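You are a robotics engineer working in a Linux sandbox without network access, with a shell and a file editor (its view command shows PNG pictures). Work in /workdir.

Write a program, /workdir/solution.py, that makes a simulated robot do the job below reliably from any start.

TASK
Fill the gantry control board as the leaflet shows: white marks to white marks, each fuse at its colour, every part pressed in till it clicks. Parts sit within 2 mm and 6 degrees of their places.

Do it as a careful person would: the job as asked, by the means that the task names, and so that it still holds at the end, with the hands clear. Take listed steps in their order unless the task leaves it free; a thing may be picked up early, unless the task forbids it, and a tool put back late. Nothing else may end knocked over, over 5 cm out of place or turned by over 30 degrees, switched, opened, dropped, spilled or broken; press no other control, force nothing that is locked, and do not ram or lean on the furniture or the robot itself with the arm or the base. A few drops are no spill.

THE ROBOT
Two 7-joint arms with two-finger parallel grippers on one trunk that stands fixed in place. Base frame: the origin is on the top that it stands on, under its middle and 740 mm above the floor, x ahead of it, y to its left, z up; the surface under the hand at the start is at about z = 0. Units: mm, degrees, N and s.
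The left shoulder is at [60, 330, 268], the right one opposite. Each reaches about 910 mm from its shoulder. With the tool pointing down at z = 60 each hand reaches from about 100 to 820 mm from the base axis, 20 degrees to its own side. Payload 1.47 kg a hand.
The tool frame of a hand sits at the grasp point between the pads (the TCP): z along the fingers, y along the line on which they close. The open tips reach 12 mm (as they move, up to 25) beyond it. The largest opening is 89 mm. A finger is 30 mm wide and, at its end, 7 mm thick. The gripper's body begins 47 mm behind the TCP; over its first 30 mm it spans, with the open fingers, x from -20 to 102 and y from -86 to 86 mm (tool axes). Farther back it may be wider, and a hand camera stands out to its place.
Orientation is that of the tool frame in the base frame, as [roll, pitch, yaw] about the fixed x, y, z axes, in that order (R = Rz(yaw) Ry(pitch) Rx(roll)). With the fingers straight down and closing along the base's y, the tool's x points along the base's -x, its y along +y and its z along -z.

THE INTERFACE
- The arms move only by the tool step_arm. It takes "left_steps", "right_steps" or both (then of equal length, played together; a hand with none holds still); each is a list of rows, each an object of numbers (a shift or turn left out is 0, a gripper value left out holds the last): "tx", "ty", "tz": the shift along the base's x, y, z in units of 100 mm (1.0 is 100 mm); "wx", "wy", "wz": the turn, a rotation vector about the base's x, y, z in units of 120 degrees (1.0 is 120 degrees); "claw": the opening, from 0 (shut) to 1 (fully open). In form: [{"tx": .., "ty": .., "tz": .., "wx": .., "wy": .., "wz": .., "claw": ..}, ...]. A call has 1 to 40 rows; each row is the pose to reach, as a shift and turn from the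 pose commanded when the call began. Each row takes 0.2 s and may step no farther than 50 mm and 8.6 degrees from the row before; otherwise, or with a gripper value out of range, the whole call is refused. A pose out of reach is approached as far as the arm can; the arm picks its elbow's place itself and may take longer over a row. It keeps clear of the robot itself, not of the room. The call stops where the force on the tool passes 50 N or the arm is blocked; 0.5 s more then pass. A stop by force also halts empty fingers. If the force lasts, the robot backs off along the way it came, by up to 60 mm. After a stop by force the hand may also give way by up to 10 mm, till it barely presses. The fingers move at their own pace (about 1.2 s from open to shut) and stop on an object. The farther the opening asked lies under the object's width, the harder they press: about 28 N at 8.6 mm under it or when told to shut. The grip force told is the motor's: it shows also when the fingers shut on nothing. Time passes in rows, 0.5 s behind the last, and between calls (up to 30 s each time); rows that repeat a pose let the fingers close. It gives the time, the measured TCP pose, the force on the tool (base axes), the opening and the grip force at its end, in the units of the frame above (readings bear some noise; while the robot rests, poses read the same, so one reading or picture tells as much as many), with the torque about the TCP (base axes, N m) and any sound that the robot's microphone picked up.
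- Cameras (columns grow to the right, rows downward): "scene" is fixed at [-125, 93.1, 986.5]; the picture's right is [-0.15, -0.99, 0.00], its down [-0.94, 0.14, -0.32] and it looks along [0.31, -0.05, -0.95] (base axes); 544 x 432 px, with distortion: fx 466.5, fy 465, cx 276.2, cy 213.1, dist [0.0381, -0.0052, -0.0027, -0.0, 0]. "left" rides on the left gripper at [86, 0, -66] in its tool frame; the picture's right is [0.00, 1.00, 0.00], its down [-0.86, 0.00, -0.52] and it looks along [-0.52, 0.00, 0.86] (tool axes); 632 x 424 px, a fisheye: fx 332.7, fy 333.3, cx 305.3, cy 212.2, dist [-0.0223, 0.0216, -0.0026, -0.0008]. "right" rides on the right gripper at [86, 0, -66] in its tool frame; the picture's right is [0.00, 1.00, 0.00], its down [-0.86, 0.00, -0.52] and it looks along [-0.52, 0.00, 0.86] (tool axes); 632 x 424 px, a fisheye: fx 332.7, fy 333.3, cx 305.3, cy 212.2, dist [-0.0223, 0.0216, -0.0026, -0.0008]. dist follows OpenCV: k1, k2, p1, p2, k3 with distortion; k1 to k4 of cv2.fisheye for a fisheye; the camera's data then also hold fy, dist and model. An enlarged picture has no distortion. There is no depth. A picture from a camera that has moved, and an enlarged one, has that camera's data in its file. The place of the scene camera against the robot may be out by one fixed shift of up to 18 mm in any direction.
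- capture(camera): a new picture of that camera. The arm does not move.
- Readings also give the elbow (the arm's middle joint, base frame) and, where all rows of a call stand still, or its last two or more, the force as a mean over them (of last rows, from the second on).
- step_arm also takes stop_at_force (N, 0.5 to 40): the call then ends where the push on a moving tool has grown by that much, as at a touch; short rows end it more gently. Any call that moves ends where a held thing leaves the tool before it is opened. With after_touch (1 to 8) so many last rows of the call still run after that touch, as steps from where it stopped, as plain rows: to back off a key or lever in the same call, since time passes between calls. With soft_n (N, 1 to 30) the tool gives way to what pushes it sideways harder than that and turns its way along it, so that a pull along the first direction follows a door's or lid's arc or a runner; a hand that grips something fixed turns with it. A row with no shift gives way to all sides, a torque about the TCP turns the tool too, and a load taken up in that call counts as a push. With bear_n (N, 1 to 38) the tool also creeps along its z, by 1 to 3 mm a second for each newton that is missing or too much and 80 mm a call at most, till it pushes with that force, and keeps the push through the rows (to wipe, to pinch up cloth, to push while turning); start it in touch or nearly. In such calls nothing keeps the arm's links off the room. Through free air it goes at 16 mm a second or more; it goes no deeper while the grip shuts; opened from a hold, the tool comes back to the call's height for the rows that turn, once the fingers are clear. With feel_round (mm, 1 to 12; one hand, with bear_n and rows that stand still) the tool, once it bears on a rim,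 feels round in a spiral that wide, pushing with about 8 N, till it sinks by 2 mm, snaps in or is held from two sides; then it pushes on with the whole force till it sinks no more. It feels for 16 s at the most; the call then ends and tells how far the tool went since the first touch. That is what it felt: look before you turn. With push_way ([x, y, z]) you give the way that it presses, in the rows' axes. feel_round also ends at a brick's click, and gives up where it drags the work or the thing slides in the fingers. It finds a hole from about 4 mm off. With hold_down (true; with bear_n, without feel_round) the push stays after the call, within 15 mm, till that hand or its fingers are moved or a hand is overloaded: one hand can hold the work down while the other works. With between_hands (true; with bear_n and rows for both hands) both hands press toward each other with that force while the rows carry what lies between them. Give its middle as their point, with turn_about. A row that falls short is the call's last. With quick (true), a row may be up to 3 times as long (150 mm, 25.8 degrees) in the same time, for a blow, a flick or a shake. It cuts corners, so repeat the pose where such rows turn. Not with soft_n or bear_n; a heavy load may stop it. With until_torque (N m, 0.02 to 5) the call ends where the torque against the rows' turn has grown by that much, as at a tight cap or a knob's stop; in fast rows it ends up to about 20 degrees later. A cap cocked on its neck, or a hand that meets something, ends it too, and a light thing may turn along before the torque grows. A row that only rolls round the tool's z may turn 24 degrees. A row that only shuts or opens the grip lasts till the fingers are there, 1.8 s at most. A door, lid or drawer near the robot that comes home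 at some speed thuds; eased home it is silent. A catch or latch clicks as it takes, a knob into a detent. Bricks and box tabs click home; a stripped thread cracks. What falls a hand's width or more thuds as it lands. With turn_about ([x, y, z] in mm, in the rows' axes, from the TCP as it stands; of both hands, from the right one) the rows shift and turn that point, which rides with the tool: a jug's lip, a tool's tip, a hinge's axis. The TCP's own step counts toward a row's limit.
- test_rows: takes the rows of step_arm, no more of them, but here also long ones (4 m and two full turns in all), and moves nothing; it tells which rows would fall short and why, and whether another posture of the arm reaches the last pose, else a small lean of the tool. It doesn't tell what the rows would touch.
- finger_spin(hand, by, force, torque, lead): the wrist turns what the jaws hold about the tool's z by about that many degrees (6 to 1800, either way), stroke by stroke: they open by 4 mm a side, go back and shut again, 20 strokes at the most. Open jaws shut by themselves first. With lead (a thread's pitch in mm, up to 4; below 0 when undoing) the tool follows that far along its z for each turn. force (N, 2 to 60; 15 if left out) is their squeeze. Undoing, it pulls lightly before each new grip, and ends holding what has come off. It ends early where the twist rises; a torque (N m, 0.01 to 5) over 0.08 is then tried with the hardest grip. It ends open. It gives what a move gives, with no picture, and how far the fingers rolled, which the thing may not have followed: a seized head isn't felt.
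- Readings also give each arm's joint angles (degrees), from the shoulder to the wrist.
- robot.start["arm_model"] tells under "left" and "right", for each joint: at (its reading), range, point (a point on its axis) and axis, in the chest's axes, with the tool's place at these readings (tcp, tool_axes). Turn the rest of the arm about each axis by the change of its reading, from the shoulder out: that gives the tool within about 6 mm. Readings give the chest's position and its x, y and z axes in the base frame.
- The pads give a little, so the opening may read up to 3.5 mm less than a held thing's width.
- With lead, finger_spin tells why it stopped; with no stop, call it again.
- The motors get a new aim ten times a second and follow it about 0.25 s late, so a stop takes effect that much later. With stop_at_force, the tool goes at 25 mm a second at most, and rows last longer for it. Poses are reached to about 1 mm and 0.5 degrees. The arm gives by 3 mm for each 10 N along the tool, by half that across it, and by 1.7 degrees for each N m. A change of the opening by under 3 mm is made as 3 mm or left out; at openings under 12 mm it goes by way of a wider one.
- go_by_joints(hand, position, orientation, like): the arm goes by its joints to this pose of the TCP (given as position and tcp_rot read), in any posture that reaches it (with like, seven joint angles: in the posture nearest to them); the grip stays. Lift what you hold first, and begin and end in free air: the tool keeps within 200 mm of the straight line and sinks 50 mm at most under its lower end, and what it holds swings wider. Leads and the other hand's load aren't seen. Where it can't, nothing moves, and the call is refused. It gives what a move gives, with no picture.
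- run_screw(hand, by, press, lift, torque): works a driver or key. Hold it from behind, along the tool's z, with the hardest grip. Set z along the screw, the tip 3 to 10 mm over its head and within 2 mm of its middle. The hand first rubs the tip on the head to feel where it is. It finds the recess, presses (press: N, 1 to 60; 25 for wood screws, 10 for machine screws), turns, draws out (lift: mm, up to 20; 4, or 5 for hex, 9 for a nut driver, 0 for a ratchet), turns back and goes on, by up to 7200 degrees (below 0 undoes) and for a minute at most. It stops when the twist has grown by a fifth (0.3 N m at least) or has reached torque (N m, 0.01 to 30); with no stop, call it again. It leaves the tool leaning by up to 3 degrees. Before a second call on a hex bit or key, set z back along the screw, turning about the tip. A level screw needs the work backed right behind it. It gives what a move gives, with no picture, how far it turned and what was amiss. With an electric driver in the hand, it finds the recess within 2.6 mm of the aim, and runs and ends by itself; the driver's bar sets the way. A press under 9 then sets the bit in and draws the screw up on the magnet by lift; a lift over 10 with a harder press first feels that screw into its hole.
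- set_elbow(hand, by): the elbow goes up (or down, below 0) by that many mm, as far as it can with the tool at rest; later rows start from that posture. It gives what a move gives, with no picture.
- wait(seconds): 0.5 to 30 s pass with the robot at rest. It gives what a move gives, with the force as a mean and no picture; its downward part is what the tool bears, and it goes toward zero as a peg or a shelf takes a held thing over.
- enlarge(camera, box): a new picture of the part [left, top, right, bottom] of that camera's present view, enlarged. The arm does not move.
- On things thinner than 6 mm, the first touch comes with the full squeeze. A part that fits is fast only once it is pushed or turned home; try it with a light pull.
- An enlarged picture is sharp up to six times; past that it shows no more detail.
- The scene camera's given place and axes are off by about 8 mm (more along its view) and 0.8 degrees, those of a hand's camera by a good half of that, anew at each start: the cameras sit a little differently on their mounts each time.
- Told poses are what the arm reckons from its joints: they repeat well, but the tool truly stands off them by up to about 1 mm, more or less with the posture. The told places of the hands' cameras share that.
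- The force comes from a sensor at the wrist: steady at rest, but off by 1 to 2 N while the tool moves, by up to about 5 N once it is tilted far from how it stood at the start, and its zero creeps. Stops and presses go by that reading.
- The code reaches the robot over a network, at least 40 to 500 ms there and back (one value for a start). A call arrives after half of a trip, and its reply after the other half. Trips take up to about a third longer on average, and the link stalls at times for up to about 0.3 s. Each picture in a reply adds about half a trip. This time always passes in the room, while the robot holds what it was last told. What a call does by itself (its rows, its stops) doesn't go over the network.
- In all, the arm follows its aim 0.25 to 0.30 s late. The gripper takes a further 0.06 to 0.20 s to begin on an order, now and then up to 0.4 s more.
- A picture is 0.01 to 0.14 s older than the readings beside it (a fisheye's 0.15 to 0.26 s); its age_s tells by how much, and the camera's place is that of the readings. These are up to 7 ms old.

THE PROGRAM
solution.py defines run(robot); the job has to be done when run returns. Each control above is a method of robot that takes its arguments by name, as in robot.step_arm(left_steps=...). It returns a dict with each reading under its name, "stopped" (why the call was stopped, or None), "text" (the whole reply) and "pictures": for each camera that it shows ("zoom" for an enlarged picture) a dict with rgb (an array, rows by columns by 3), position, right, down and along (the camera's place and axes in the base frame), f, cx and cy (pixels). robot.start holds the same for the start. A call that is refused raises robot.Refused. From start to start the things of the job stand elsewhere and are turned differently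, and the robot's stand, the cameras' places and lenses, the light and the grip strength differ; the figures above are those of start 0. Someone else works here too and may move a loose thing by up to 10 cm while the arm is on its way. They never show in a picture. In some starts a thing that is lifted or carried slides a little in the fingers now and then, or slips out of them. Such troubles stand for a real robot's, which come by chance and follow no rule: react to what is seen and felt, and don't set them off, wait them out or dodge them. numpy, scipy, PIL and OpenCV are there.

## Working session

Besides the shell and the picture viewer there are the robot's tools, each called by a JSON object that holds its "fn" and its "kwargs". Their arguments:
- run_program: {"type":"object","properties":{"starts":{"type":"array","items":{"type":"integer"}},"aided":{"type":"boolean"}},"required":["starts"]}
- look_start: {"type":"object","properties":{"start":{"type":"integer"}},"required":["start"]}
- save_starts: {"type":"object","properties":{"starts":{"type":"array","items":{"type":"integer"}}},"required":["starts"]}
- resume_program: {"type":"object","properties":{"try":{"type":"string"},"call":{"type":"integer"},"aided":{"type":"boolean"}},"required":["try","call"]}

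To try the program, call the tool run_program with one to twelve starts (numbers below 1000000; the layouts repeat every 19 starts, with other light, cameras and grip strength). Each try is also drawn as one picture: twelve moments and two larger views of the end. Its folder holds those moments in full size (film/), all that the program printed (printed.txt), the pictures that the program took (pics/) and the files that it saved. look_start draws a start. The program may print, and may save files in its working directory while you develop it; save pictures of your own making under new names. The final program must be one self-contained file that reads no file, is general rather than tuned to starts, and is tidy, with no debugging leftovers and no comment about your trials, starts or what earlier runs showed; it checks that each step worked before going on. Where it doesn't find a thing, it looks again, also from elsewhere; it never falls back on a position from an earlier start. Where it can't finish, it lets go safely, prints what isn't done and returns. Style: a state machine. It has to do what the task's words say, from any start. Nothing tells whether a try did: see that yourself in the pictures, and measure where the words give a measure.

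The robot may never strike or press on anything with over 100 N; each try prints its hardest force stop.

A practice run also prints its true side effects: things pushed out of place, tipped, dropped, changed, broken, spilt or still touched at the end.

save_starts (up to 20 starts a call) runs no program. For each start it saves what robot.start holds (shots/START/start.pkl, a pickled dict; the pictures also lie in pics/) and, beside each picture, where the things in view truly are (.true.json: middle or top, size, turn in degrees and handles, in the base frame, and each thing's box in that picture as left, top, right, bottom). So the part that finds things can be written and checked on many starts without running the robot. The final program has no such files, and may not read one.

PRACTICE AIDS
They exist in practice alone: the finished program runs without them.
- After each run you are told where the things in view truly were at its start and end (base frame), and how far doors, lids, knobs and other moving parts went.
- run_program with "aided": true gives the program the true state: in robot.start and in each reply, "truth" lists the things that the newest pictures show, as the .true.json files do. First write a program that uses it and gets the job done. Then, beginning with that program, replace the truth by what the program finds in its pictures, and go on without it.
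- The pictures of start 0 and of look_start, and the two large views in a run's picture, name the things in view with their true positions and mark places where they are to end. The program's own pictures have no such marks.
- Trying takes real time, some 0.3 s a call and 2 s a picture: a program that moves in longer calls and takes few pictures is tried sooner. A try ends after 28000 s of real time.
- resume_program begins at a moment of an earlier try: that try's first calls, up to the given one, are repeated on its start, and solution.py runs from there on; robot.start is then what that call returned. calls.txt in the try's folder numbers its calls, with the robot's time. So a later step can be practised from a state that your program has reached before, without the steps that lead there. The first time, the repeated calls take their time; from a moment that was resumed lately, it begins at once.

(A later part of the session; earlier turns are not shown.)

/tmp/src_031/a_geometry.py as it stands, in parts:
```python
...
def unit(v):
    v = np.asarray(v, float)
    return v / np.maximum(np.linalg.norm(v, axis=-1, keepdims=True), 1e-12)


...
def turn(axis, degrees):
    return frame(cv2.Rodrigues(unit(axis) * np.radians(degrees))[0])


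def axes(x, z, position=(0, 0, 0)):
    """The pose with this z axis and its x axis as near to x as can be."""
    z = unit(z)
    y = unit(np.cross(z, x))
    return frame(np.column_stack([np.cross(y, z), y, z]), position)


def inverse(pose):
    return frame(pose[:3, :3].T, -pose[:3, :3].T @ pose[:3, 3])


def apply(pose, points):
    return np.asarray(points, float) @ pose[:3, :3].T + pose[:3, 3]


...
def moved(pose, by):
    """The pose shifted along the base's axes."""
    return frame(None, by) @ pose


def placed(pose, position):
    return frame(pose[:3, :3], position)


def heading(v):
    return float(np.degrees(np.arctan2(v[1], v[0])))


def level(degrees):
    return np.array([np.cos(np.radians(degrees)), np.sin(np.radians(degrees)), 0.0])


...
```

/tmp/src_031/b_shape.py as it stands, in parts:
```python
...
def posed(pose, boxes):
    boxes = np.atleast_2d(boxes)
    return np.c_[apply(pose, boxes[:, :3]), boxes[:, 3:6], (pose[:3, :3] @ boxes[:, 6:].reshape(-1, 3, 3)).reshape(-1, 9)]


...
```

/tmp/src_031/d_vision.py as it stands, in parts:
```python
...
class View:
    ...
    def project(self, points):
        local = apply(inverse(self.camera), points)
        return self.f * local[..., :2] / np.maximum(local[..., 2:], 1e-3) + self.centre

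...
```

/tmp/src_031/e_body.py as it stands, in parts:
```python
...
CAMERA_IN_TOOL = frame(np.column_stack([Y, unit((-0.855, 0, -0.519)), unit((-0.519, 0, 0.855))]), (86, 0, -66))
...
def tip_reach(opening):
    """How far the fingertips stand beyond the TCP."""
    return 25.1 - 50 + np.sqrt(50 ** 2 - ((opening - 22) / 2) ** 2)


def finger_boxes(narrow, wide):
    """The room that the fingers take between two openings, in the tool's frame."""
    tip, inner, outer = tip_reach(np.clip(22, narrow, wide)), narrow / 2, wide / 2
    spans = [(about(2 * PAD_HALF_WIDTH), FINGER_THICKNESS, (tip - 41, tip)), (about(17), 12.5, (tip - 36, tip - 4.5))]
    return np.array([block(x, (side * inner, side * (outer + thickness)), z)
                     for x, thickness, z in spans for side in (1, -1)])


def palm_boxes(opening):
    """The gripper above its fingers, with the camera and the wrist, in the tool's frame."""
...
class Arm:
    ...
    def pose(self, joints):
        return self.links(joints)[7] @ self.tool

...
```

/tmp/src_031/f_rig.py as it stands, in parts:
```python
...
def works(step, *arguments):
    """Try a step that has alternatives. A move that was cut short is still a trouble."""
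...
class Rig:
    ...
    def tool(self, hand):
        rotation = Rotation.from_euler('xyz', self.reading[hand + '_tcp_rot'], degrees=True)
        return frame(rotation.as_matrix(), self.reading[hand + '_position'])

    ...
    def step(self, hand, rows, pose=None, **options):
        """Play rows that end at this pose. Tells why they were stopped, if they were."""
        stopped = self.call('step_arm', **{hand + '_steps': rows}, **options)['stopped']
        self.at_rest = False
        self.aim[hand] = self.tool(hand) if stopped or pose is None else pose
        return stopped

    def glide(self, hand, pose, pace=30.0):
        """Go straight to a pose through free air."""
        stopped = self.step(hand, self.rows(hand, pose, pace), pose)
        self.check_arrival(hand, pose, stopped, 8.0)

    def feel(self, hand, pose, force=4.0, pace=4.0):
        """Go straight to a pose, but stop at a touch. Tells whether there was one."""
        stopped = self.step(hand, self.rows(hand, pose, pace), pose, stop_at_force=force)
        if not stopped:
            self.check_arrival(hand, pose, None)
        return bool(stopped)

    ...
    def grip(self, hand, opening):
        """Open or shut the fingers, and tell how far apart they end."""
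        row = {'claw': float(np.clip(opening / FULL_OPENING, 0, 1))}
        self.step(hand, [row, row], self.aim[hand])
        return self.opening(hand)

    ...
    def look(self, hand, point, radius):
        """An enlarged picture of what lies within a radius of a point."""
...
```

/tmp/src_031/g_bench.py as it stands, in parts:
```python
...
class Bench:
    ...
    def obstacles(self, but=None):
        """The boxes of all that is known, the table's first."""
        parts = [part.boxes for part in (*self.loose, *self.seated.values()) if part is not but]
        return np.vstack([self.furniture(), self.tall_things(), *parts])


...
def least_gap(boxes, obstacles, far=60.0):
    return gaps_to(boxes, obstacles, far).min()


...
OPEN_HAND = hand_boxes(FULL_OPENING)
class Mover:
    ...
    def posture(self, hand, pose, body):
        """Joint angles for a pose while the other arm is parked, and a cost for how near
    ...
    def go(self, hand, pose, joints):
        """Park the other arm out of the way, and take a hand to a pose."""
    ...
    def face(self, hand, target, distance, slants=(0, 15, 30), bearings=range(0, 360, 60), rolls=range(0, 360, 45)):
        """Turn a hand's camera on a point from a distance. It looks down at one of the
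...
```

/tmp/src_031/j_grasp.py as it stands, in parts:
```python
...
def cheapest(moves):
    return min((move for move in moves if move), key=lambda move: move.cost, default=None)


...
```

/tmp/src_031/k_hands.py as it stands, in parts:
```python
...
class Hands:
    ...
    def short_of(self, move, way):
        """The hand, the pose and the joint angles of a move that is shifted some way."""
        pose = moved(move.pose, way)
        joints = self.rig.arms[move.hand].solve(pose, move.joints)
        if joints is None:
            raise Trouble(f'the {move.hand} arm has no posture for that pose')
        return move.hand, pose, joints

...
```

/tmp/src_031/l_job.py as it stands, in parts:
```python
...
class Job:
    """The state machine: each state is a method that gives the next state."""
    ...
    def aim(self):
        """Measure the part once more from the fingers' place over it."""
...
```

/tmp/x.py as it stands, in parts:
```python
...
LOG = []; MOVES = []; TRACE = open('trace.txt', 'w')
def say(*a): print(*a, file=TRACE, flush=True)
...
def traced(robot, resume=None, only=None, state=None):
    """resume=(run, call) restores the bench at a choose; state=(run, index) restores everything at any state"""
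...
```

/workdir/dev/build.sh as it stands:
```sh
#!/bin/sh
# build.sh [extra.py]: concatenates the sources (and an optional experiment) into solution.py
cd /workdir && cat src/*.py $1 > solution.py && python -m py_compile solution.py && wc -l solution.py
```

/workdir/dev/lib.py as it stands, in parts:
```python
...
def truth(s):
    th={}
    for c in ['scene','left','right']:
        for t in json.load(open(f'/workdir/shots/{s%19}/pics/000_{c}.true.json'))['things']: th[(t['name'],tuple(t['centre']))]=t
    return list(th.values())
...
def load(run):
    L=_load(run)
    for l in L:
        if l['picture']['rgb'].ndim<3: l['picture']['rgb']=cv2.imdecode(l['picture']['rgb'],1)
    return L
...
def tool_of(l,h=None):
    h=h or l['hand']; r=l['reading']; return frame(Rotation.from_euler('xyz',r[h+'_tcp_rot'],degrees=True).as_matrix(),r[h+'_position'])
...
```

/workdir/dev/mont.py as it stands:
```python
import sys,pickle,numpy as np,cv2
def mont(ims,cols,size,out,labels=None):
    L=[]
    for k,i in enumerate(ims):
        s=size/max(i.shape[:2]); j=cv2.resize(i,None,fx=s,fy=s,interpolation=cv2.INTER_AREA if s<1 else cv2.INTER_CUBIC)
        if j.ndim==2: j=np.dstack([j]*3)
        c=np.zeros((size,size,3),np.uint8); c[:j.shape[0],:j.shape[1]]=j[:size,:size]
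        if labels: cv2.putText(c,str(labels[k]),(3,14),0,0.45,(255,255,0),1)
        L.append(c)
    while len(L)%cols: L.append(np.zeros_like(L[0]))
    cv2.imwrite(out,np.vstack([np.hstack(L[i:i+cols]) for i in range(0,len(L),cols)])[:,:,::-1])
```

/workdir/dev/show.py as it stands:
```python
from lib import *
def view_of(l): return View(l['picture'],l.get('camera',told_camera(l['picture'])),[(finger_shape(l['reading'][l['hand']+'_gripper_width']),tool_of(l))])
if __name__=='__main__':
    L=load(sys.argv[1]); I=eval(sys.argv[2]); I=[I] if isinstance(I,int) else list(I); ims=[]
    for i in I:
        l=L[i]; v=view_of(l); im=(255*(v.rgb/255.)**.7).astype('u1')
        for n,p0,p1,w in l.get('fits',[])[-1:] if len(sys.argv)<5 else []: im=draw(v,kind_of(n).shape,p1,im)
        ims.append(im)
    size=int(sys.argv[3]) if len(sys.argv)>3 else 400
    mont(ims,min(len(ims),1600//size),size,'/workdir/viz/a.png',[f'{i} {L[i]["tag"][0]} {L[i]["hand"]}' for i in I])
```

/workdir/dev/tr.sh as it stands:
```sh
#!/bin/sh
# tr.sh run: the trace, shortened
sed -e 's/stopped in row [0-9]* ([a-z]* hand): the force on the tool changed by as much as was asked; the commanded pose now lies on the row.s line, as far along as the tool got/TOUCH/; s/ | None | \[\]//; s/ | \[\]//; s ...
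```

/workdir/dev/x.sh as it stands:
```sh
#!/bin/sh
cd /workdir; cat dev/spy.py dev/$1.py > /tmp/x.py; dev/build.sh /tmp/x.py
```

View /workdir/viz/a.png

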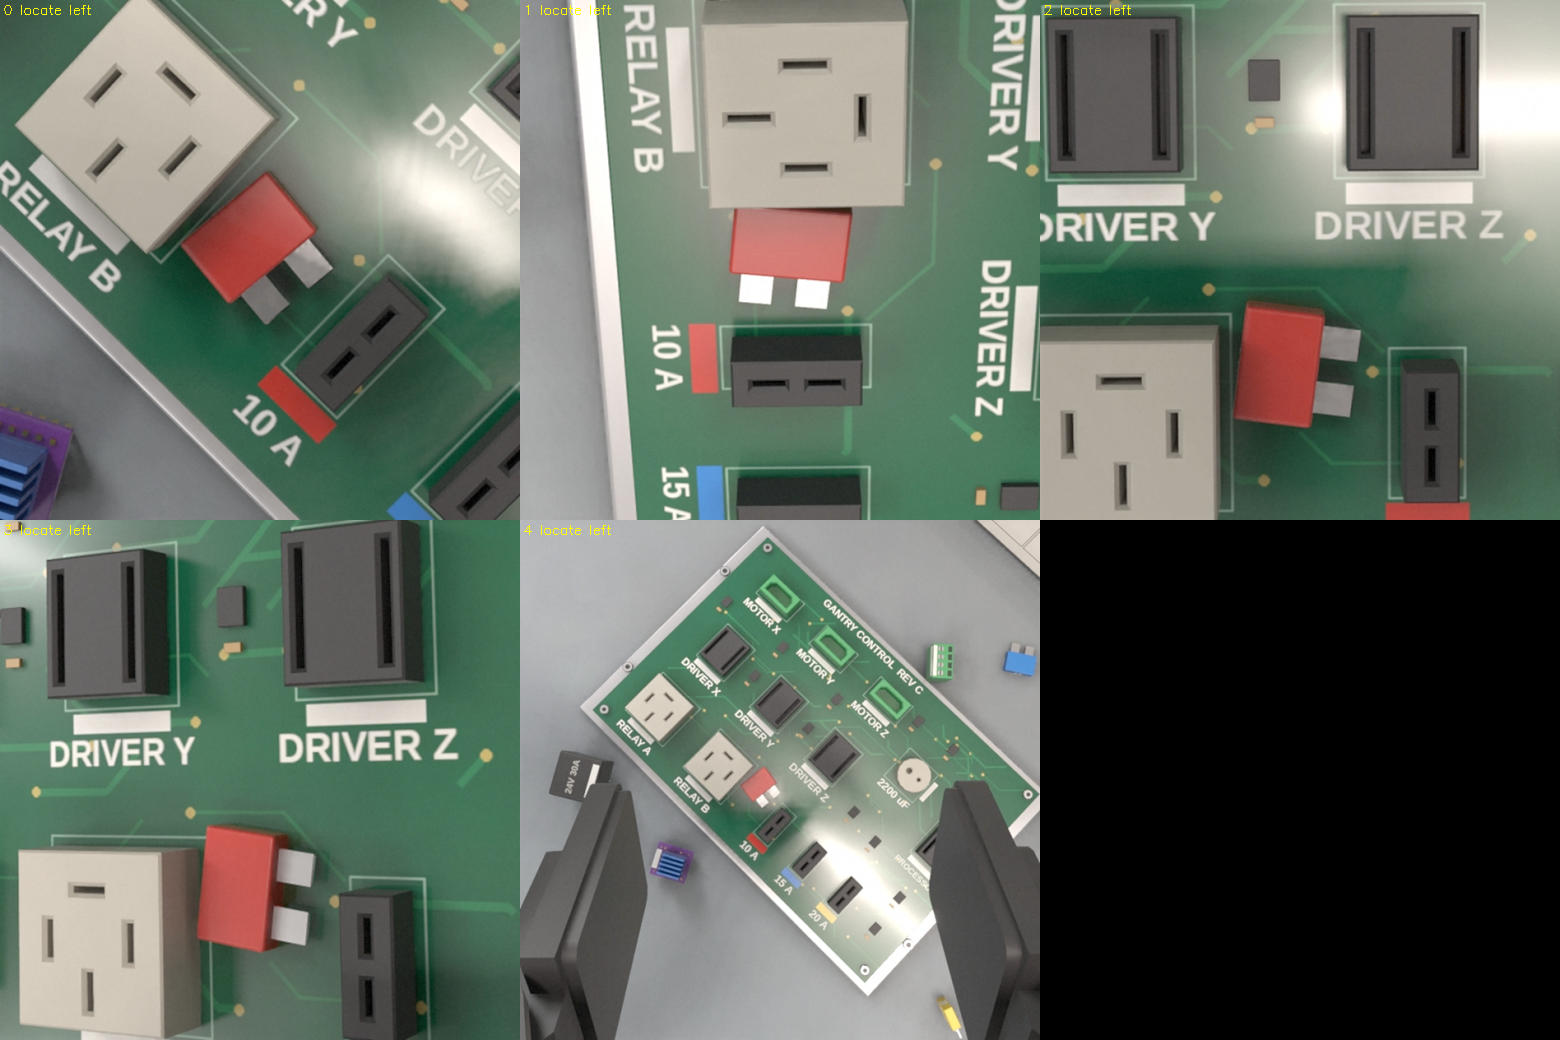

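```bash
cd /workdir; cat > dev/x_drag.py <<'E'
def experiment(job):
    rig, b, sc, H = job.rig, job.bench, job.scout, job.hands
    def find():
        job.mover.face('left', np.array([260, 47, 15.]), 230)
        v = sc.look('left', np.array([260, 47, 15.]), 70)
        t = next(t for t in LOG[-1]['truth'] if 'red fuse' in t['name'])
        say('TRUE', t['centre'], t['yaw'], t.get('tilt'))
        return np.array(t['centre'])
    for way, spin, force in (((30, 0, 0), 0, 6), ((0, -25, 0), 0, 6), ((0, 25, 0), 0, 10), ((-30, 0, 0), 0, 10), ((-50, 0, 0), 0, 5)):
        c = find()
        top = np.r_[c[0], c[1] - 1.5 * (way[0] != 0), 17.4]
        yaw = heading(np.array(way))
        move = cheapest(job.planner.move('left', axes(level(yaw + a), -Z, top + tip_reach(0) * Z)) for a in (0, 180))
        rig.grip(move.hand, 0)
        job.mover.go(*H.short_of(move, 25 * Z))
        rig.step(move.hand, rig.rows(move.hand, moved(move.pose, 3 * Z), 6), moved(move.pose, 3 * Z))
        say('touch', rig.feel(move.hand, moved(move.pose, -3 * Z), 1.5, 1.0), rig.tool(move.hand)[:3, 3], 'expected', move.pose[:3, 3])
        goal = placed(turn(Z, spin) @ rig.aim[move.hand], rig.aim[move.hand][:3, 3] + way)
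        rows = [{'tz': 0.0}] * 6 + rig.rows(move.hand, goal, 3.0)
        rig.step(move.hand, rows, bear_n=force, push_way=(-Z).tolist())
        say('after', rig.tool(move.hand)[:3, 3], 'goal', goal[:3, 3])
        rig.step(move.hand, rig.rows(move.hand, moved(rig.aim[move.hand], 45 * Z), 10.0))
        rig.grip(move.hand, 80)
    find()
def run(robot):
    Job.locate = lambda self: experiment(self)
    traced(robot, resume=('031_start41', 73))
E
dev/x.sh x_drag
```

```text
2596 solution.py
```

{"fn": "resume_program", "kwargs": {"try": "031_start41", "call": 73, "aided": true}}

```text
start 41: the program ran to its end; ended at 192 s after 56 calls; force stops 2, the hardest at 50 N; side effects: none; picture: runs/033_start41/film.png
truly, at the start (base frame, mm): purple stepper driver middle [442.0, 289.0, 12.0], turned -100.0 degrees; green terminal block middle [391.0, 22.0, 12.0], turned -139.0 degrees; purple stepper driver middle [124.0, 221.0, 12.0], turned 46.0 degrees; green terminal block middle [372.0, -113.0, 7.0], turned -177.0 degrees; purple stepper driver middle [183.0, 56.0, 12.0], turned -152.0 degrees; green terminal block middle [382.0, -160.0, 12.0], turned 168.0 degrees; red fuse middle [244.0, 48.0, 15.0], turned 84.0 degrees; blue fuse middle [434.0, -15.0, 3.0], turned -148.0 degrees; yellow fuse middle [237.0, -132.0, 10.0], turned 159.0 degrees; black relay middle [370.0, 276.0, 18.0], turned -155.0 degrees; black relay middle [184.0, 131.0, 18.0], turned 30.0 degrees; blue processor module middle [28.0, 139.0, 10.0], turned 153.0 degrees; brown capacitor middle [406.0, -267.0, 9.0], turned -91.0 degrees; control board leaflet middle [579.0, 35.0, 133.0], turned -90.0 degrees; dark output flange middle [302.0, 550.0, 26.0],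 turned -80.0 degrees; pink parts holder middle [215.0, -232.0, 8.0], turned -64.0 degrees
truly, at the end (base frame, mm): purple stepper driver middle [442.0, 289.0, 12.0], turned -100.0 degrees; green terminal block middle [391.0, 22.0, 12.0], turned -139.0 degrees; purple stepper driver middle [124.0, 221.0, 12.0], turned 46.0 degrees; green terminal block middle [372.0, -113.0, 7.0], turned -177.0 degrees; purple stepper driver middle [181.0, 58.0, 12.0], turned -159.0 degrees; green terminal block middle [382.0, -160.0, 12.0], turned 168.0 degrees; red fuse middle [209.0, 38.0, 9.0], turned 0.0 degrees; blue fuse middle [434.0, -15.0, 3.0], turned -148.0 degrees; yellow fuse middle [237.0, -132.0, 10.0], turned 159.0 degrees; black relay middle [370.0, 276.0, 18.0], turned -155.0 degrees; black relay middle [184.0, 131.0, 18.0], turned 30.0 degrees; blue processor module middle [28.0, 139.0, 10.0], turned 153.0 degrees; brown capacitor middle [406.0, -267.0, 9.0], turned -91.0 degrees; control board leaflet middle [579.0, 35.0, 133.0], turned -90.0 degrees; pink puzzle piece middle [340.0, -475.0, 16.0], turned 176.0 degrees; white puzzle piece middle [380.0, -368.0, 16.0], turned 96.0 degrees
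time 191.8 real 95 seated 0
```

```bash
cd /workdir; cat runs/033_start41/trace.txt | grep -v "{} pos" | cut -c1-200
```

```text
[S0 c73 t=91 real=0] choose None
[S1 c73 t=91 real=0] locate PROCESSOR
TRUE [244.0, 48.0, 15.0] 84.0 90
      #81 step_arm left {'stop_at_force': 1.5} pos [243.7, 46.1, 41.5] F [0.0, -0.1, 0.3] w 0.0 g 22.3 | stopped in row 5 (left hand): the force on the tool changed by as much as was asked; the comman
touch True [243.7  46.1  41.5] expected [244.    46.5   41.27]
      #82 step_arm left {'bear_n': 6, 'push_way': [-0.0, -0.0, -1.0]} pos [273.3, 47.1, 41.5] F [0.1, 0.2, 0.6] w 0.0 g 22.3 | stopped in row 16 (left hand): the force on the tool passed its limit at 
after [273.3  47.1  41.5] goal [273.7  46.1  41.5]
TRUE [260.0, 44.0, 15.0] 84.0 90
      #92 step_arm left {'stop_at_force': 1.5} pos [260.5, 43.6, 44.3] F [-0.1, 0.5, 0.5] w 0.0 g 23.0 | stopped in row 2 (left hand): the force on the tool changed by as much as was asked; the comman
touch True [260.5  43.6  44.3] expected [260.    44.    41.27]
      #93 step_arm left {'bear_n': 6, 'push_way': [-0.0, -0.0, -1.0]} pos [262.1, 19.5, 40.0] F [4.9, 2.4, 1.9] w 0.0 g 22.9 | None | []
after [262.1  19.5  40. ] goal [260.5  18.6  44.3]
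TRUE [261.0, 40.0, 15.0] 82.0 90
      #102 step_arm left {'stop_at_force': 1.5} pos [261.5, 39.6, 43.5] F [0.6, 0.4, 0.2] w 0.0 g 22.8 | stopped in row 3 (left hand): the force on the tool changed by as much as was asked; the comman
touch True [261.5  39.6  43.5] expected [261.    40.    41.27]
      #103 step_arm left {'bear_n': 10, 'push_way': [-0.0, -0.0, -1.0]} pos [261.8, 47.0, 42.0] F [-8.9, -30.6, 6.6] w 0.0 g 22.4 | None | []
after [261.8  47.   42. ] goal [261.5  64.6  43.5]
TRUE [262.0, 44.0, 15.0] 79.0 90
      #112 step_arm left {'stop_at_force': 1.5} pos [261.9, 42.1, 41.6] F [-0.3, 0.1, -0.2] w 0.0 g 22.8 | stopped in row 5 (left hand): the force on the tool changed by as much as was asked; the comm
touch True [261.9  42.1  41.6] expected [262.    42.5   41.27]
      #113 step_arm left {'bear_n': 10, 'push_way': [-0.0, -0.0, -1.0]} pos [233.8, 41.3, 41.4] F [2.6, 1.7, 8.5] w 0.0 g 22.2 | None | []
after [233.8  41.3  41.4] goal [231.9  42.1  41.6]
TRUE [242.0, 42.0, 15.0] 81.0 90
      #123 step_arm left {'stop_at_force': 1.5} pos [242.1, 40.7, 41.6] F [-0.4, 0.3, 0.7] w 0.0 g 20.0 | stopped in row 5 (left hand): the force on the tool changed by as much as was asked; the comma
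touch True [242.1  40.7  41.6] expected [242.    40.5   41.27]
      #124 step_arm left {'bear_n': 5, 'push_way': [-0.0, -0.0, -1.0]} pos [191.5, 41.0, 39.1] F [-0.4, 0.0, -0.4] w 0.0 g 19.9 | None | []
after [191.5  41.   39.1] goal [192.1  40.7  41.6]
TRUE [209.0, 38.0, 9.0] 0.0 90
```

```bash
cd /workdir; cat > dev/x_prof.py <<'E'
def experiment(job):
    rig, b, sc, H = job.rig, job.bench, job.scout, job.hands
    wall = apply(b.board, (-48, 103, 24))
    move = cheapest(job.planner.move('left', axes(level(a), -Z, wall + (0, 17, tip_reach(0)))) for a in (0, 180))
    rig.grip('left', 0)
    job.mover.go(*H.short_of(move, 25 * Z))
    for depth in (2.5, 5, 7, 9, 11):
        start = moved(move.pose, -depth * Z)
        rig.glide('left', start, 6)
        rig.feel('left', moved(start, -13 * Y), 2.0, 0.5)
        say('depth', depth, 'half', rig.tool('left')[1, 3] - wall[1], rig.tool('left')[:3, 3])
        rig.glide('left', start, 6)
    rig.glide('left', moved(move.pose, 60 * Z), 10)
    pose = axes(level(90), -Z, (330, 60, 110))
    m = job.planner.move('left', pose) or job.planner.move('left', pose @ turn(Z, 180))
    job.mover.go('left', m.pose, m.joints)
    target = apply(m.pose, (0, 0, 5))
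    for roll in range(0, 360, 30):
        eye = target + 170 * unit((0, -1, 0.1))
        p = axes((np.cos(np.radians(roll)), 0, np.sin(np.radians(roll))), target - eye, eye) @ inverse(CAMERA_IN_TOOL)
        r = job.mover.posture('right', p, OPEN_HAND)
        if r and least_gap(posed(p, OPEN_HAND), b.obstacles()) > 12 and works(job.mover.travel, 'right', p, r[0]):
            sc.look('right', target, 45); break
def run(robot):
    Job.locate = lambda self: experiment(self)
    traced(robot, resume=('031_start41', 73))
E
dev/x.sh x_prof
```

```text
2595 solution.py
```

{"fn": "resume_program", "kwargs": {"try": "031_start41", "call": 73}}

```text
start 41: the program ran to its end; ended at 136 s after 23 calls; force stops 0; side effects: none; picture: runs/034_start41/film.png
truly, at the start (base frame, mm): purple stepper driver middle [442.0, 289.0, 12.0], turned -100.0 degrees; green terminal block middle [391.0, 22.0, 12.0], turned -139.0 degrees; purple stepper driver middle [124.0, 221.0, 12.0], turned 46.0 degrees; green terminal block middle [372.0, -113.0, 7.0], turned -177.0 degrees; purple stepper driver middle [183.0, 56.0, 12.0], turned -152.0 degrees; green terminal block middle [382.0, -160.0, 12.0], turned 168.0 degrees; red fuse middle [244.0, 48.0, 15.0], turned 84.0 degrees; blue fuse middle [434.0, -15.0, 3.0], turned -148.0 degrees; yellow fuse middle [237.0, -132.0, 10.0], turned 159.0 degrees; black relay middle [370.0, 276.0, 18.0], turned -155.0 degrees; black relay middle [184.0, 131.0, 18.0], turned 30.0 degrees; blue processor module middle [28.0, 139.0, 10.0], turned 153.0 degrees; brown capacitor middle [406.0, -267.0, 9.0], turned -91.0 degrees; control board leaflet middle [579.0, 35.0, 133.0], turned -90.0 degrees; dark output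 flange middle [302.0, 550.0, 26.0], turned -80.0 degrees; pink parts holder middle [215.0, -232.0, 8.0], turned -64.0 degrees
truly, at the end (base frame, mm): purple stepper driver middle [442.0, 289.0, 12.0], turned -100.0 degrees; green terminal block middle [391.0, 22.0, 12.0], turned -139.0 degrees; purple stepper driver middle [124.0, 221.0, 12.0], turned 46.0 degrees; green terminal block middle [372.0, -113.0, 7.0], turned -177.0 degrees; purple stepper driver middle [183.0, 56.0, 12.0], turned -152.0 degrees; green terminal block middle [382.0, -160.0, 12.0], turned 168.0 degrees; red fuse middle [244.0, 48.0, 15.0], turned 84.0 degrees; blue fuse middle [434.0, -15.0, 3.0], turned -148.0 degrees; yellow fuse middle [237.0, -132.0, 10.0], turned 159.0 degrees; black relay middle [370.0, 276.0, 18.0], turned -155.0 degrees; black relay middle [184.0, 131.0, 18.0], turned 30.0 degrees; blue processor module middle [28.0, 139.0, 10.0], turned 153.0 degrees; brown capacitor middle [406.0, -267.0, 9.0], turned -91.0 degrees; control board leaflet middle [579.0, 35.0, 133.0], turned -90.0 degrees; pink parts holder middle [215.0, -232.0, 8.0], turned -64.0 degrees; white puzzle piece middle [380.0, -368.0, 16.0], turned 96.0 degrees
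time 136.1 real 35 seated 0
```

```bash
cd /workdir; cat runs/034_start41/trace.txt | grep -v "{} pos" | cut -c1-160; cd dev; python3 - <<'E'
from show import *
L=load('034_start41'); l=L[-1]; v=view_of(l); im=(255*(v.rgb/255.)**.5).astype('u1'); T=tool_of(l,'left')
for bx in posed(T,np.vstack([finger_boxes(0,0),palm_boxes(0)[:1]])):
    R=bx[6:].reshape(3,3); C=np.array([bx[:3]+R@(bx[3:6]*s) for s in itertools.product((-1,1),repeat=3)]); P=v.project(C).round().astype(int)
    for i in range(8):
        for k in (1,2,4):
            if not i&k: cv2.line(im,tuple(P[i].tolist()),tuple(P[i|k].tolist()),(255,255,0),1)
mont([(255*(v.rgb/255.)**.5).astype('u1'),im],2,780,'/workdir/viz/a.png')
E
```

```text
[S0 c73 t=91 real=0] choose None
[S1 c73 t=91 real=0] locate PROCESSOR
      #77 step_arm left {'stop_at_force': 2.0} pos [246.1, 150.1, 45.2] F [-0.1, 0.8, 0.2] w 0.0 g 23.3 | stopped in row 23 (left hand): the force on the tool c
depth 2.5 half 7.049097513858129 [246.1 150.1  45.2]
      #80 step_arm left {'stop_at_force': 2.0} pos [246.1, 149.9, 43.1] F [0.1, 1.0, -0.1] w 0.0 g 22.4 | stopped in row 23 (left hand): the force on the tool c
depth 5 half 6.8490975138581405 [246.1 149.9  43.1]
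      #83 step_arm left {'stop_at_force': 2.0} pos [246.2, 150.5, 40.9] F [-0.2, 1.0, 0.0] w 0.0 g 23.1 | stopped in row 22 (left hand): the force on the tool c
depth 7 half 7.449097513858135 [246.2 150.5  40.9]
      #86 step_arm left {'stop_at_force': 2.0} pos [245.7, 156.4, 38.9] F [-0.1, 0.7, -0.1] w 0.0 g 22.2 | stopped in row 11 (left hand): the force on the tool 
depth 9 half 13.34909751385814 [245.7 156.4  38.9]
      #89 step_arm left {'stop_at_force': 2.0} pos [246.1, 156.4, 36.5] F [-0.6, 1.0, -0.1] w 0.0 g 22.1 | stopped in row 11 (left hand): the force on the tool 
depth 11 half 13.34909751385814 [246.1 156.4  36.5]
```

View /workdir/viz/a.png

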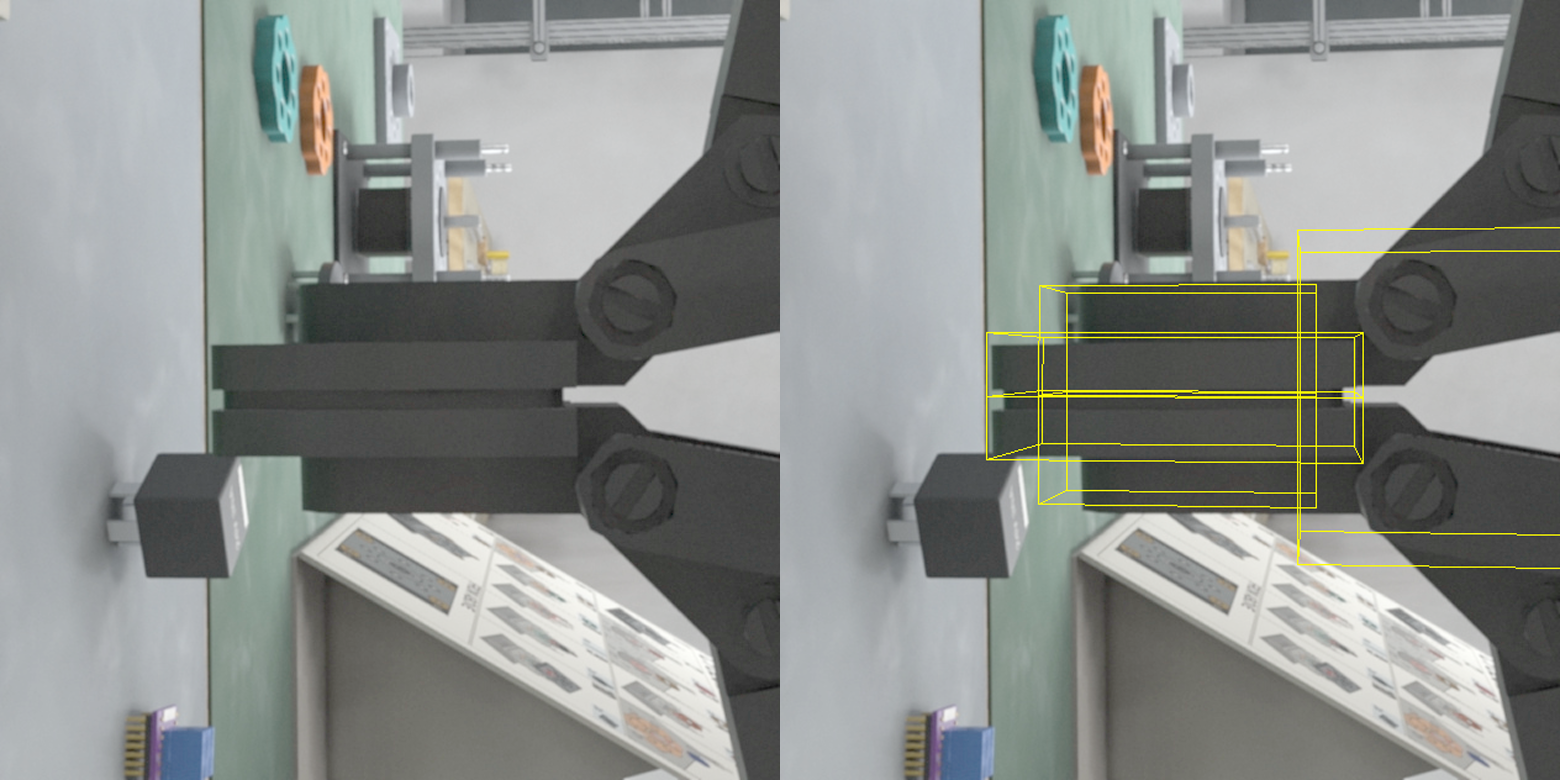

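```bash
cd /workdir; dev/tr.sh 031_start50 | awk '/S52 /{f=1} /S68 /{f=0} f' | cut -c1-260; cd dev; python3 - <<'E'
import pickle,numpy as np,json,glob
np.set_printoptions(suppress=True,precision=1)
S=pickle.load(open('/workdir/runs/031_start50/states.pkl','rb'))
for i in range(56,66): print(i,S[i]['name'],S[i]['reading']['right_position'],S[i]['reading']['right_tcp_rot'],S[i]['reading']['right_joint angles'],S[i]['reading']['left_joint angles'])
st=pickle.load(open('/workdir/runs/031_start50/start.pkl','rb')); print(st['arm_model']['right']['range'])
d=pickle.load(open('/workdir/runs/031_start56/bench.pkl','rb')); print(d['board'],d['holder'])
from lib import truth
print([ (t['centre'],t['yaw'],t['size']) for t in truth(56) if 'holder' in t['name'] or 'fuse' in t['name']])
E
```

```text
[S52 c232 t=408 real=553] verify MOTOR X
 height#46 0.16904756977039792
[S53 c234 t=409 real=556] choose MOTOR X
[S54 c234 t=409 real=556] locate MOTOR Y
[S55 c234 t=409 real=556] approach MOTOR Y
 plan [78.22 231.89 11.96] ('right', 6.4, 'hold0 w13 +13 z[0. -0.41 -0.91] x[0. 0.91 -0.41] tip[0. 5.8 6.27] A147')
 #235 right {} pos [300.9, 275.3, 87.6] F [0.1, 0.1, 0.0] w 25.9 g 0.0
[S56 c237 t=419 real=564] aim MOTOR Y
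 followed#47 terminal block worth 0.66 sup 0.84 moved [0.32 0.8 0.21] turned [0.19 -0.24 -0.01]
[S57 c239 t=421 real=567] pick MOTOR Y
 #242 right {'saf': 4.0} pos [83.9, 217.8, 36.7] F [0.2, 0.5, 0.7] w 25.9 g 0.1
 #243 right {} pos [84.0, 217.7, 36.8] F [0.1, 0.5, 0.6] w 13.2 g 27.6
[S58 c245 t=430 real=577] route MOTOR Y
 held#48 terminal block worth 0.60 sup 0.82 moved [0.06 -0.17 0.02] turned [-0.01 0.33 0.14]
[S59 c247 t=431 real=579] insert MOTOR Y
 REFUSED go_by_joints left it found no way there; n from [61.5 751.5 302.3] [-83. -0. -7. 103. 0. 90. -44.] to [366.03 441.32 318.21] [-20. -30. 0. 130. 0. 80. -44.]
 REFUSED go_by_joints left it found no way there; n from [276.2 634.1 318.9] [-52. -15. -3. 116. 0. 85. -44.] to [366.03 441.32 318.21] [-20. -30. 0. 130. 0. 80. -44.]
 REFUSED go_by_joints left it found no way there; n from [276.2 634.1 318.9] [-52. -15. -3. 116. 0. 85. -44.] to [337.65 541.24 320.73] [-36. -23. -1. 123. 0. 83. -44.]
 REFUSED go_by_joints left it found no way there; n from [339.1 540.8 320.7] [-43. -22. 5. 123. 2. 83. -46.] to [366.03 441.32 318.21] [-20. -30. 0. 130. 0. 80. -44.]
 REFUSED go_by_joints left it found no way there; n from [339.1 540.8 320.7] [-43. -22. 5. 123. 2. 83. -46.] to [356.38 491.25 320.2] [-32. -26. 2. 127. 1. 81. -45.]
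 REFUSED go_by_joints left it found no way there; n from [356.4 491.7 319.5] [-42. -27. 10. 126. 4. 82. -48.] to [366.03 441.32 318.21] [-20. -30. 0. 130. 0. 80. -44.]
 REFUSED go_by_joints left it found no way there; n from [356.4 491.7 319.5] [-42. -27. 10. 126. 4. 82. -48.] to [362. 466.67 320.04] [-31. -28. 5. 128. 2. 81. -46.]
 REFUSED go_by_joints left it found no way there; n from [361.1 467.1 319.9] [-42. -29. 13. 128. 6. 81. -51.] to [366.03 441.32 318.21] [-20. -30. 0. 130. 0. 80. -44.]
 REFUSED go_by_joints left it found no way there; n from [361.1 467.1 319.9] [-42. -29. 13. 128. 6. 81. -51.] to [363.49 453.93 320.81] [-31. -30. 7. 129. 3. 81. -48.]
 REFUSED go_by_joints left it found no way there; n from [363.8 454.6 320.3] [-40. -30. 14. 129. 7. 81. -51.] to [366.03 441.32 318.21] [-20. -30. 0. 130. 0. 80. -44.]
 REFUSED go_by_joints left it found no way there; n from [363.8 454.6 320.3] [-40. -30. 14. 129. 7. 81. -51.] to [364.15 447.88 320.9] [-30. -30. 7. 130. 3. 80. -48.]
 REFUSED go_by_joints left it found no way there; n from [363.9 448.7 320.3] [-40. -31. 14. 129. 7. 81. -51.] to [366.03 441.32 318.21] [-20. -30. 0. 130. 0. 80. -44.]
 REFUSED go_by_joints right it found no way there; n from [361.3 -155.6 356.8] [29. -25. 1. 120. 0. 85. 122.] to [301.2 242.95 68.49] [71. 73. -0. 26. -8. 103. -20.]
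 held#49 terminal block worth 0.52 sup 0.84 moved [-0.01 -0.24 -0.01] turned [0.03 -0.01 0.05]
 goal [301.31 242.99 50.55] from here [-8.27 0.2 -16.4 -0.09 0.12 -0.02] hold0 w13 +13 z[0. -0.41 -0.91] x[-0. 0.91 -0.41] tip[0.23 5.87 5.78] A149
 held#50 terminal block worth 0.52 sup 0.81 moved [0.08 -0.22 0.02] turned [-0. 0.03 0.08]
 goal [300.94 242.97 50.75] from here [-5.6 0.26 -11.24 -0.1 0.16 0.] hold0 w13 +13 z[-0. -0.41 -0.91] x[-0. 0.91 -0.41] tip[0.22 5.81 5.83] A149
 #270 right {'bear_n': 28, 'push_way': [-0.0, -0.0, -1.0], 'feel_round': 3} pos [300.7, 243.4, 56.0] F [0.6, 2.1, 9.6] w 12.7 g 27.8
 held#51 terminal block worth 0.53 sup 0.83 moved [0. -0.2 -0.04] turned [-0.05 -0.08 0.12]
 goal [301.12 242.85 50.61] from here [-5.58 0.46 -11.29 0.02 -0.02 -0.01] hold0 w13 +13 z[-0. -0.41 -0.91] x[-0. 0.91 -0.41] tip[0.2 5.78 5.8] A149
 #276 right {'bear_n': 28, 'push_way': [-0.0, -0.0, -1.0], 'feel_round': 3} pos [301.0, 243.5, 56.9] F [-1.2, -3.7, 9.7] w 12.7 g 28.0
 held#52 terminal block worth 0.52 sup 0.82 moved [0.03 -0.21 -0.03] turned [-0.02 -0.02 0.1]
 goal [301.47 242.78 50.57] from here [-5.12 0.04 -11.43 0.11 0.05 -0.06] hold0 w13 +13 z[-0. -0.41 -0.91] x[-0. 0.91 -0.41] tip[0.2 5.74 5.79] A152
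 #282 right {'bear_n': 34, 'push_way': [-0.0, -0.0, -1.0], 'feel_round': 3} pos [300.8, 242.8, 50.7] F [-0.9, 1.1, 12.7] w 12.7 g 28.2 | None | snap
[S60 c282 t=518 real=672] release MOTOR Y
 #283 right {} pos [300.8, 242.8, 50.7] F [-0.5, 0.1, 0.2] w 20.0 g 0.0
 test: right hand would fall short: row 2, 3 (row 2: the arm is stretched; short by 12.0 mm and 0.0 degrees; no clear posture reaches the last pose from here; it does with the tool turned by [15.0, 0.0, 0.0] degrees about the base axes)
 test: right hand would fall short: row 1, 2, 3 (row 1: the arm is stretched; short by 4.0 mm and 1.0 degrees; no clear posture reaches the last pose from here; it does with the tool turned by [15.0, 0.0, 0.0] degrees about the base axes)
 TROUBLE the right hand ends 10 mm from its aim
[S61 c287 t=523 real=676] recover MOTOR Y
[S62 c287 t=523 real=676] verify MOTOR Y
 height#53 0.5683227088210883
[S63 c289 t=525 real=679] choose MOTOR Y
[S64 c289 t=525 real=679] locate MOTOR Z
 TROUBLE the left camera cannot be turned on [142. 64. 7.]
[S65 c290 t=529 real=683] recover MOTOR Z
[S66 c290 t=529 real=683] locate MOTOR Z
 TROUBLE the left camera cannot be turned on [142. 64. 7.]
[S67 c290 t=529 real=683] recover MOTOR Z
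56 aim [88.0, 207.2, 61.4] [179.9, 23.9, -67.4] [87.5, 19.6, 0.7, 128.8, 45.2, 13.5, 112.9] [-83.1, -0.3, -6.7, 103.2, 0.0, 89.9, -44.3]
57 pick [88.1, 207.2, 61.4] [179.9, 23.9, -67.4] [87.5, 19.6, 0.7, 128.8, 45.2, 13.5, 112.9] [-83.1, -0.3, -6.7, 103.2, 0.0, 89.9, -44.3]
58 route [83.8, 217.9, 102.6] [179.9, 23.9, -67.4] [91.6, 15.3, -4.4, 127.4, 36.4, 19.0, 122.3] [-83.1, -0.2, -6.7, 103.2, 0.0, 89.9, -44.3]
59 insert [83.9, 218.0, 102.3] [179.9, 23.9, -67.4] [91.5, 15.3, -4.3, 127.4, 36.4, 18.9, 122.2] [-83.1, -0.3, -6.7, 103.2, 0.0, 89.9, -44.3]
60 release [300.8, 242.8, 50.7] [179.8, 24.7, 89.8] [70.5, 76.3, 0.7, 23.4, -8.9, 103.6, -19.4] [-41.4, -31.5, 16.2, 129.8, 8.4, 80.9, -52.8]
61 recover [300.1, 239.9, 59.0] [-179.8, 25.2, 89.9] [70.4, 76.7, 0.8, 21.3, -9.0, 105.9, -19.7] [-41.4, -31.5, 16.2, 129.8, 8.4, 80.9, -52.8]
62 verify [300.1, 239.9, 59.0] [-179.8, 25.2, 89.9] [70.4, 76.7, 0.8, 21.3, -9.0, 105.9, -19.7] [-41.4, -31.5, 16.2, 129.8, 8.4, 80.9, -52.8]
63 choose [300.1, 240.1, 59.1] [-179.8, 25.2, 89.9] [70.4, 77.0, 0.8, 20.7, -9.0, 106.1, -19.8] [-41.4, -31.5, 16.2, 129.8, 8.4, 80.9, -52.8]
64 locate [300.1, 240.1, 59.1] [-179.8, 25.2, 89.9] [70.4, 77.0, 0.8, 20.7, -9.0, 106.1, -19.8] [-41.4, -31.5, 16.2, 129.8, 8.4, 80.9, -52.8]
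65 recover [300.1, 240.0, 59.1] [-179.8, 25.2, 89.9] [70.4, 77.5, 0.9, 19.9, -9.1, 106.4, -19.8] [-18.6, -30.0, -1.1, 130.0, -0.6, 79.9, -52.2]
[[-175.0, 175.0], [-116.0, 118.0], [-175.0, 175.0], [-3.0, 181.0], [-175.0, 175.0], [-95.0, 178.0], [-175.0, 175.0]]
[[  1.   -0.    0.  345.3]
 [  0.    1.    0.  140.7]
 [  0.    0.    1.    0. ]
 [  0.    0.    0.    1. ]] [[ -1.    0.    0.  388.4]
 [ -0.   -1.    0.  -97.4]
 [  0.    0.    1.   -7.4]
 [  0.    0.    0.    1. ]]
[([216.0, 9.0, 3.0], 142.0, [5.0, 19.0, 20.0]), ([330.0, -31.0, 9.0], -32.0, [5.0, 19.0, 20.0]), ([314.0, -110.0, 3.0], 143.0, [5.0, 19.0, 20.0]), ([385.0, -95.0, 8.0], -90.0, [132.0, 96.0, 16.0])]
```

```bash
cd /workdir/dev; python3 show.py 031_start56 '[83,84,85,102,103,104]' 520
```

```text
(no output)
```

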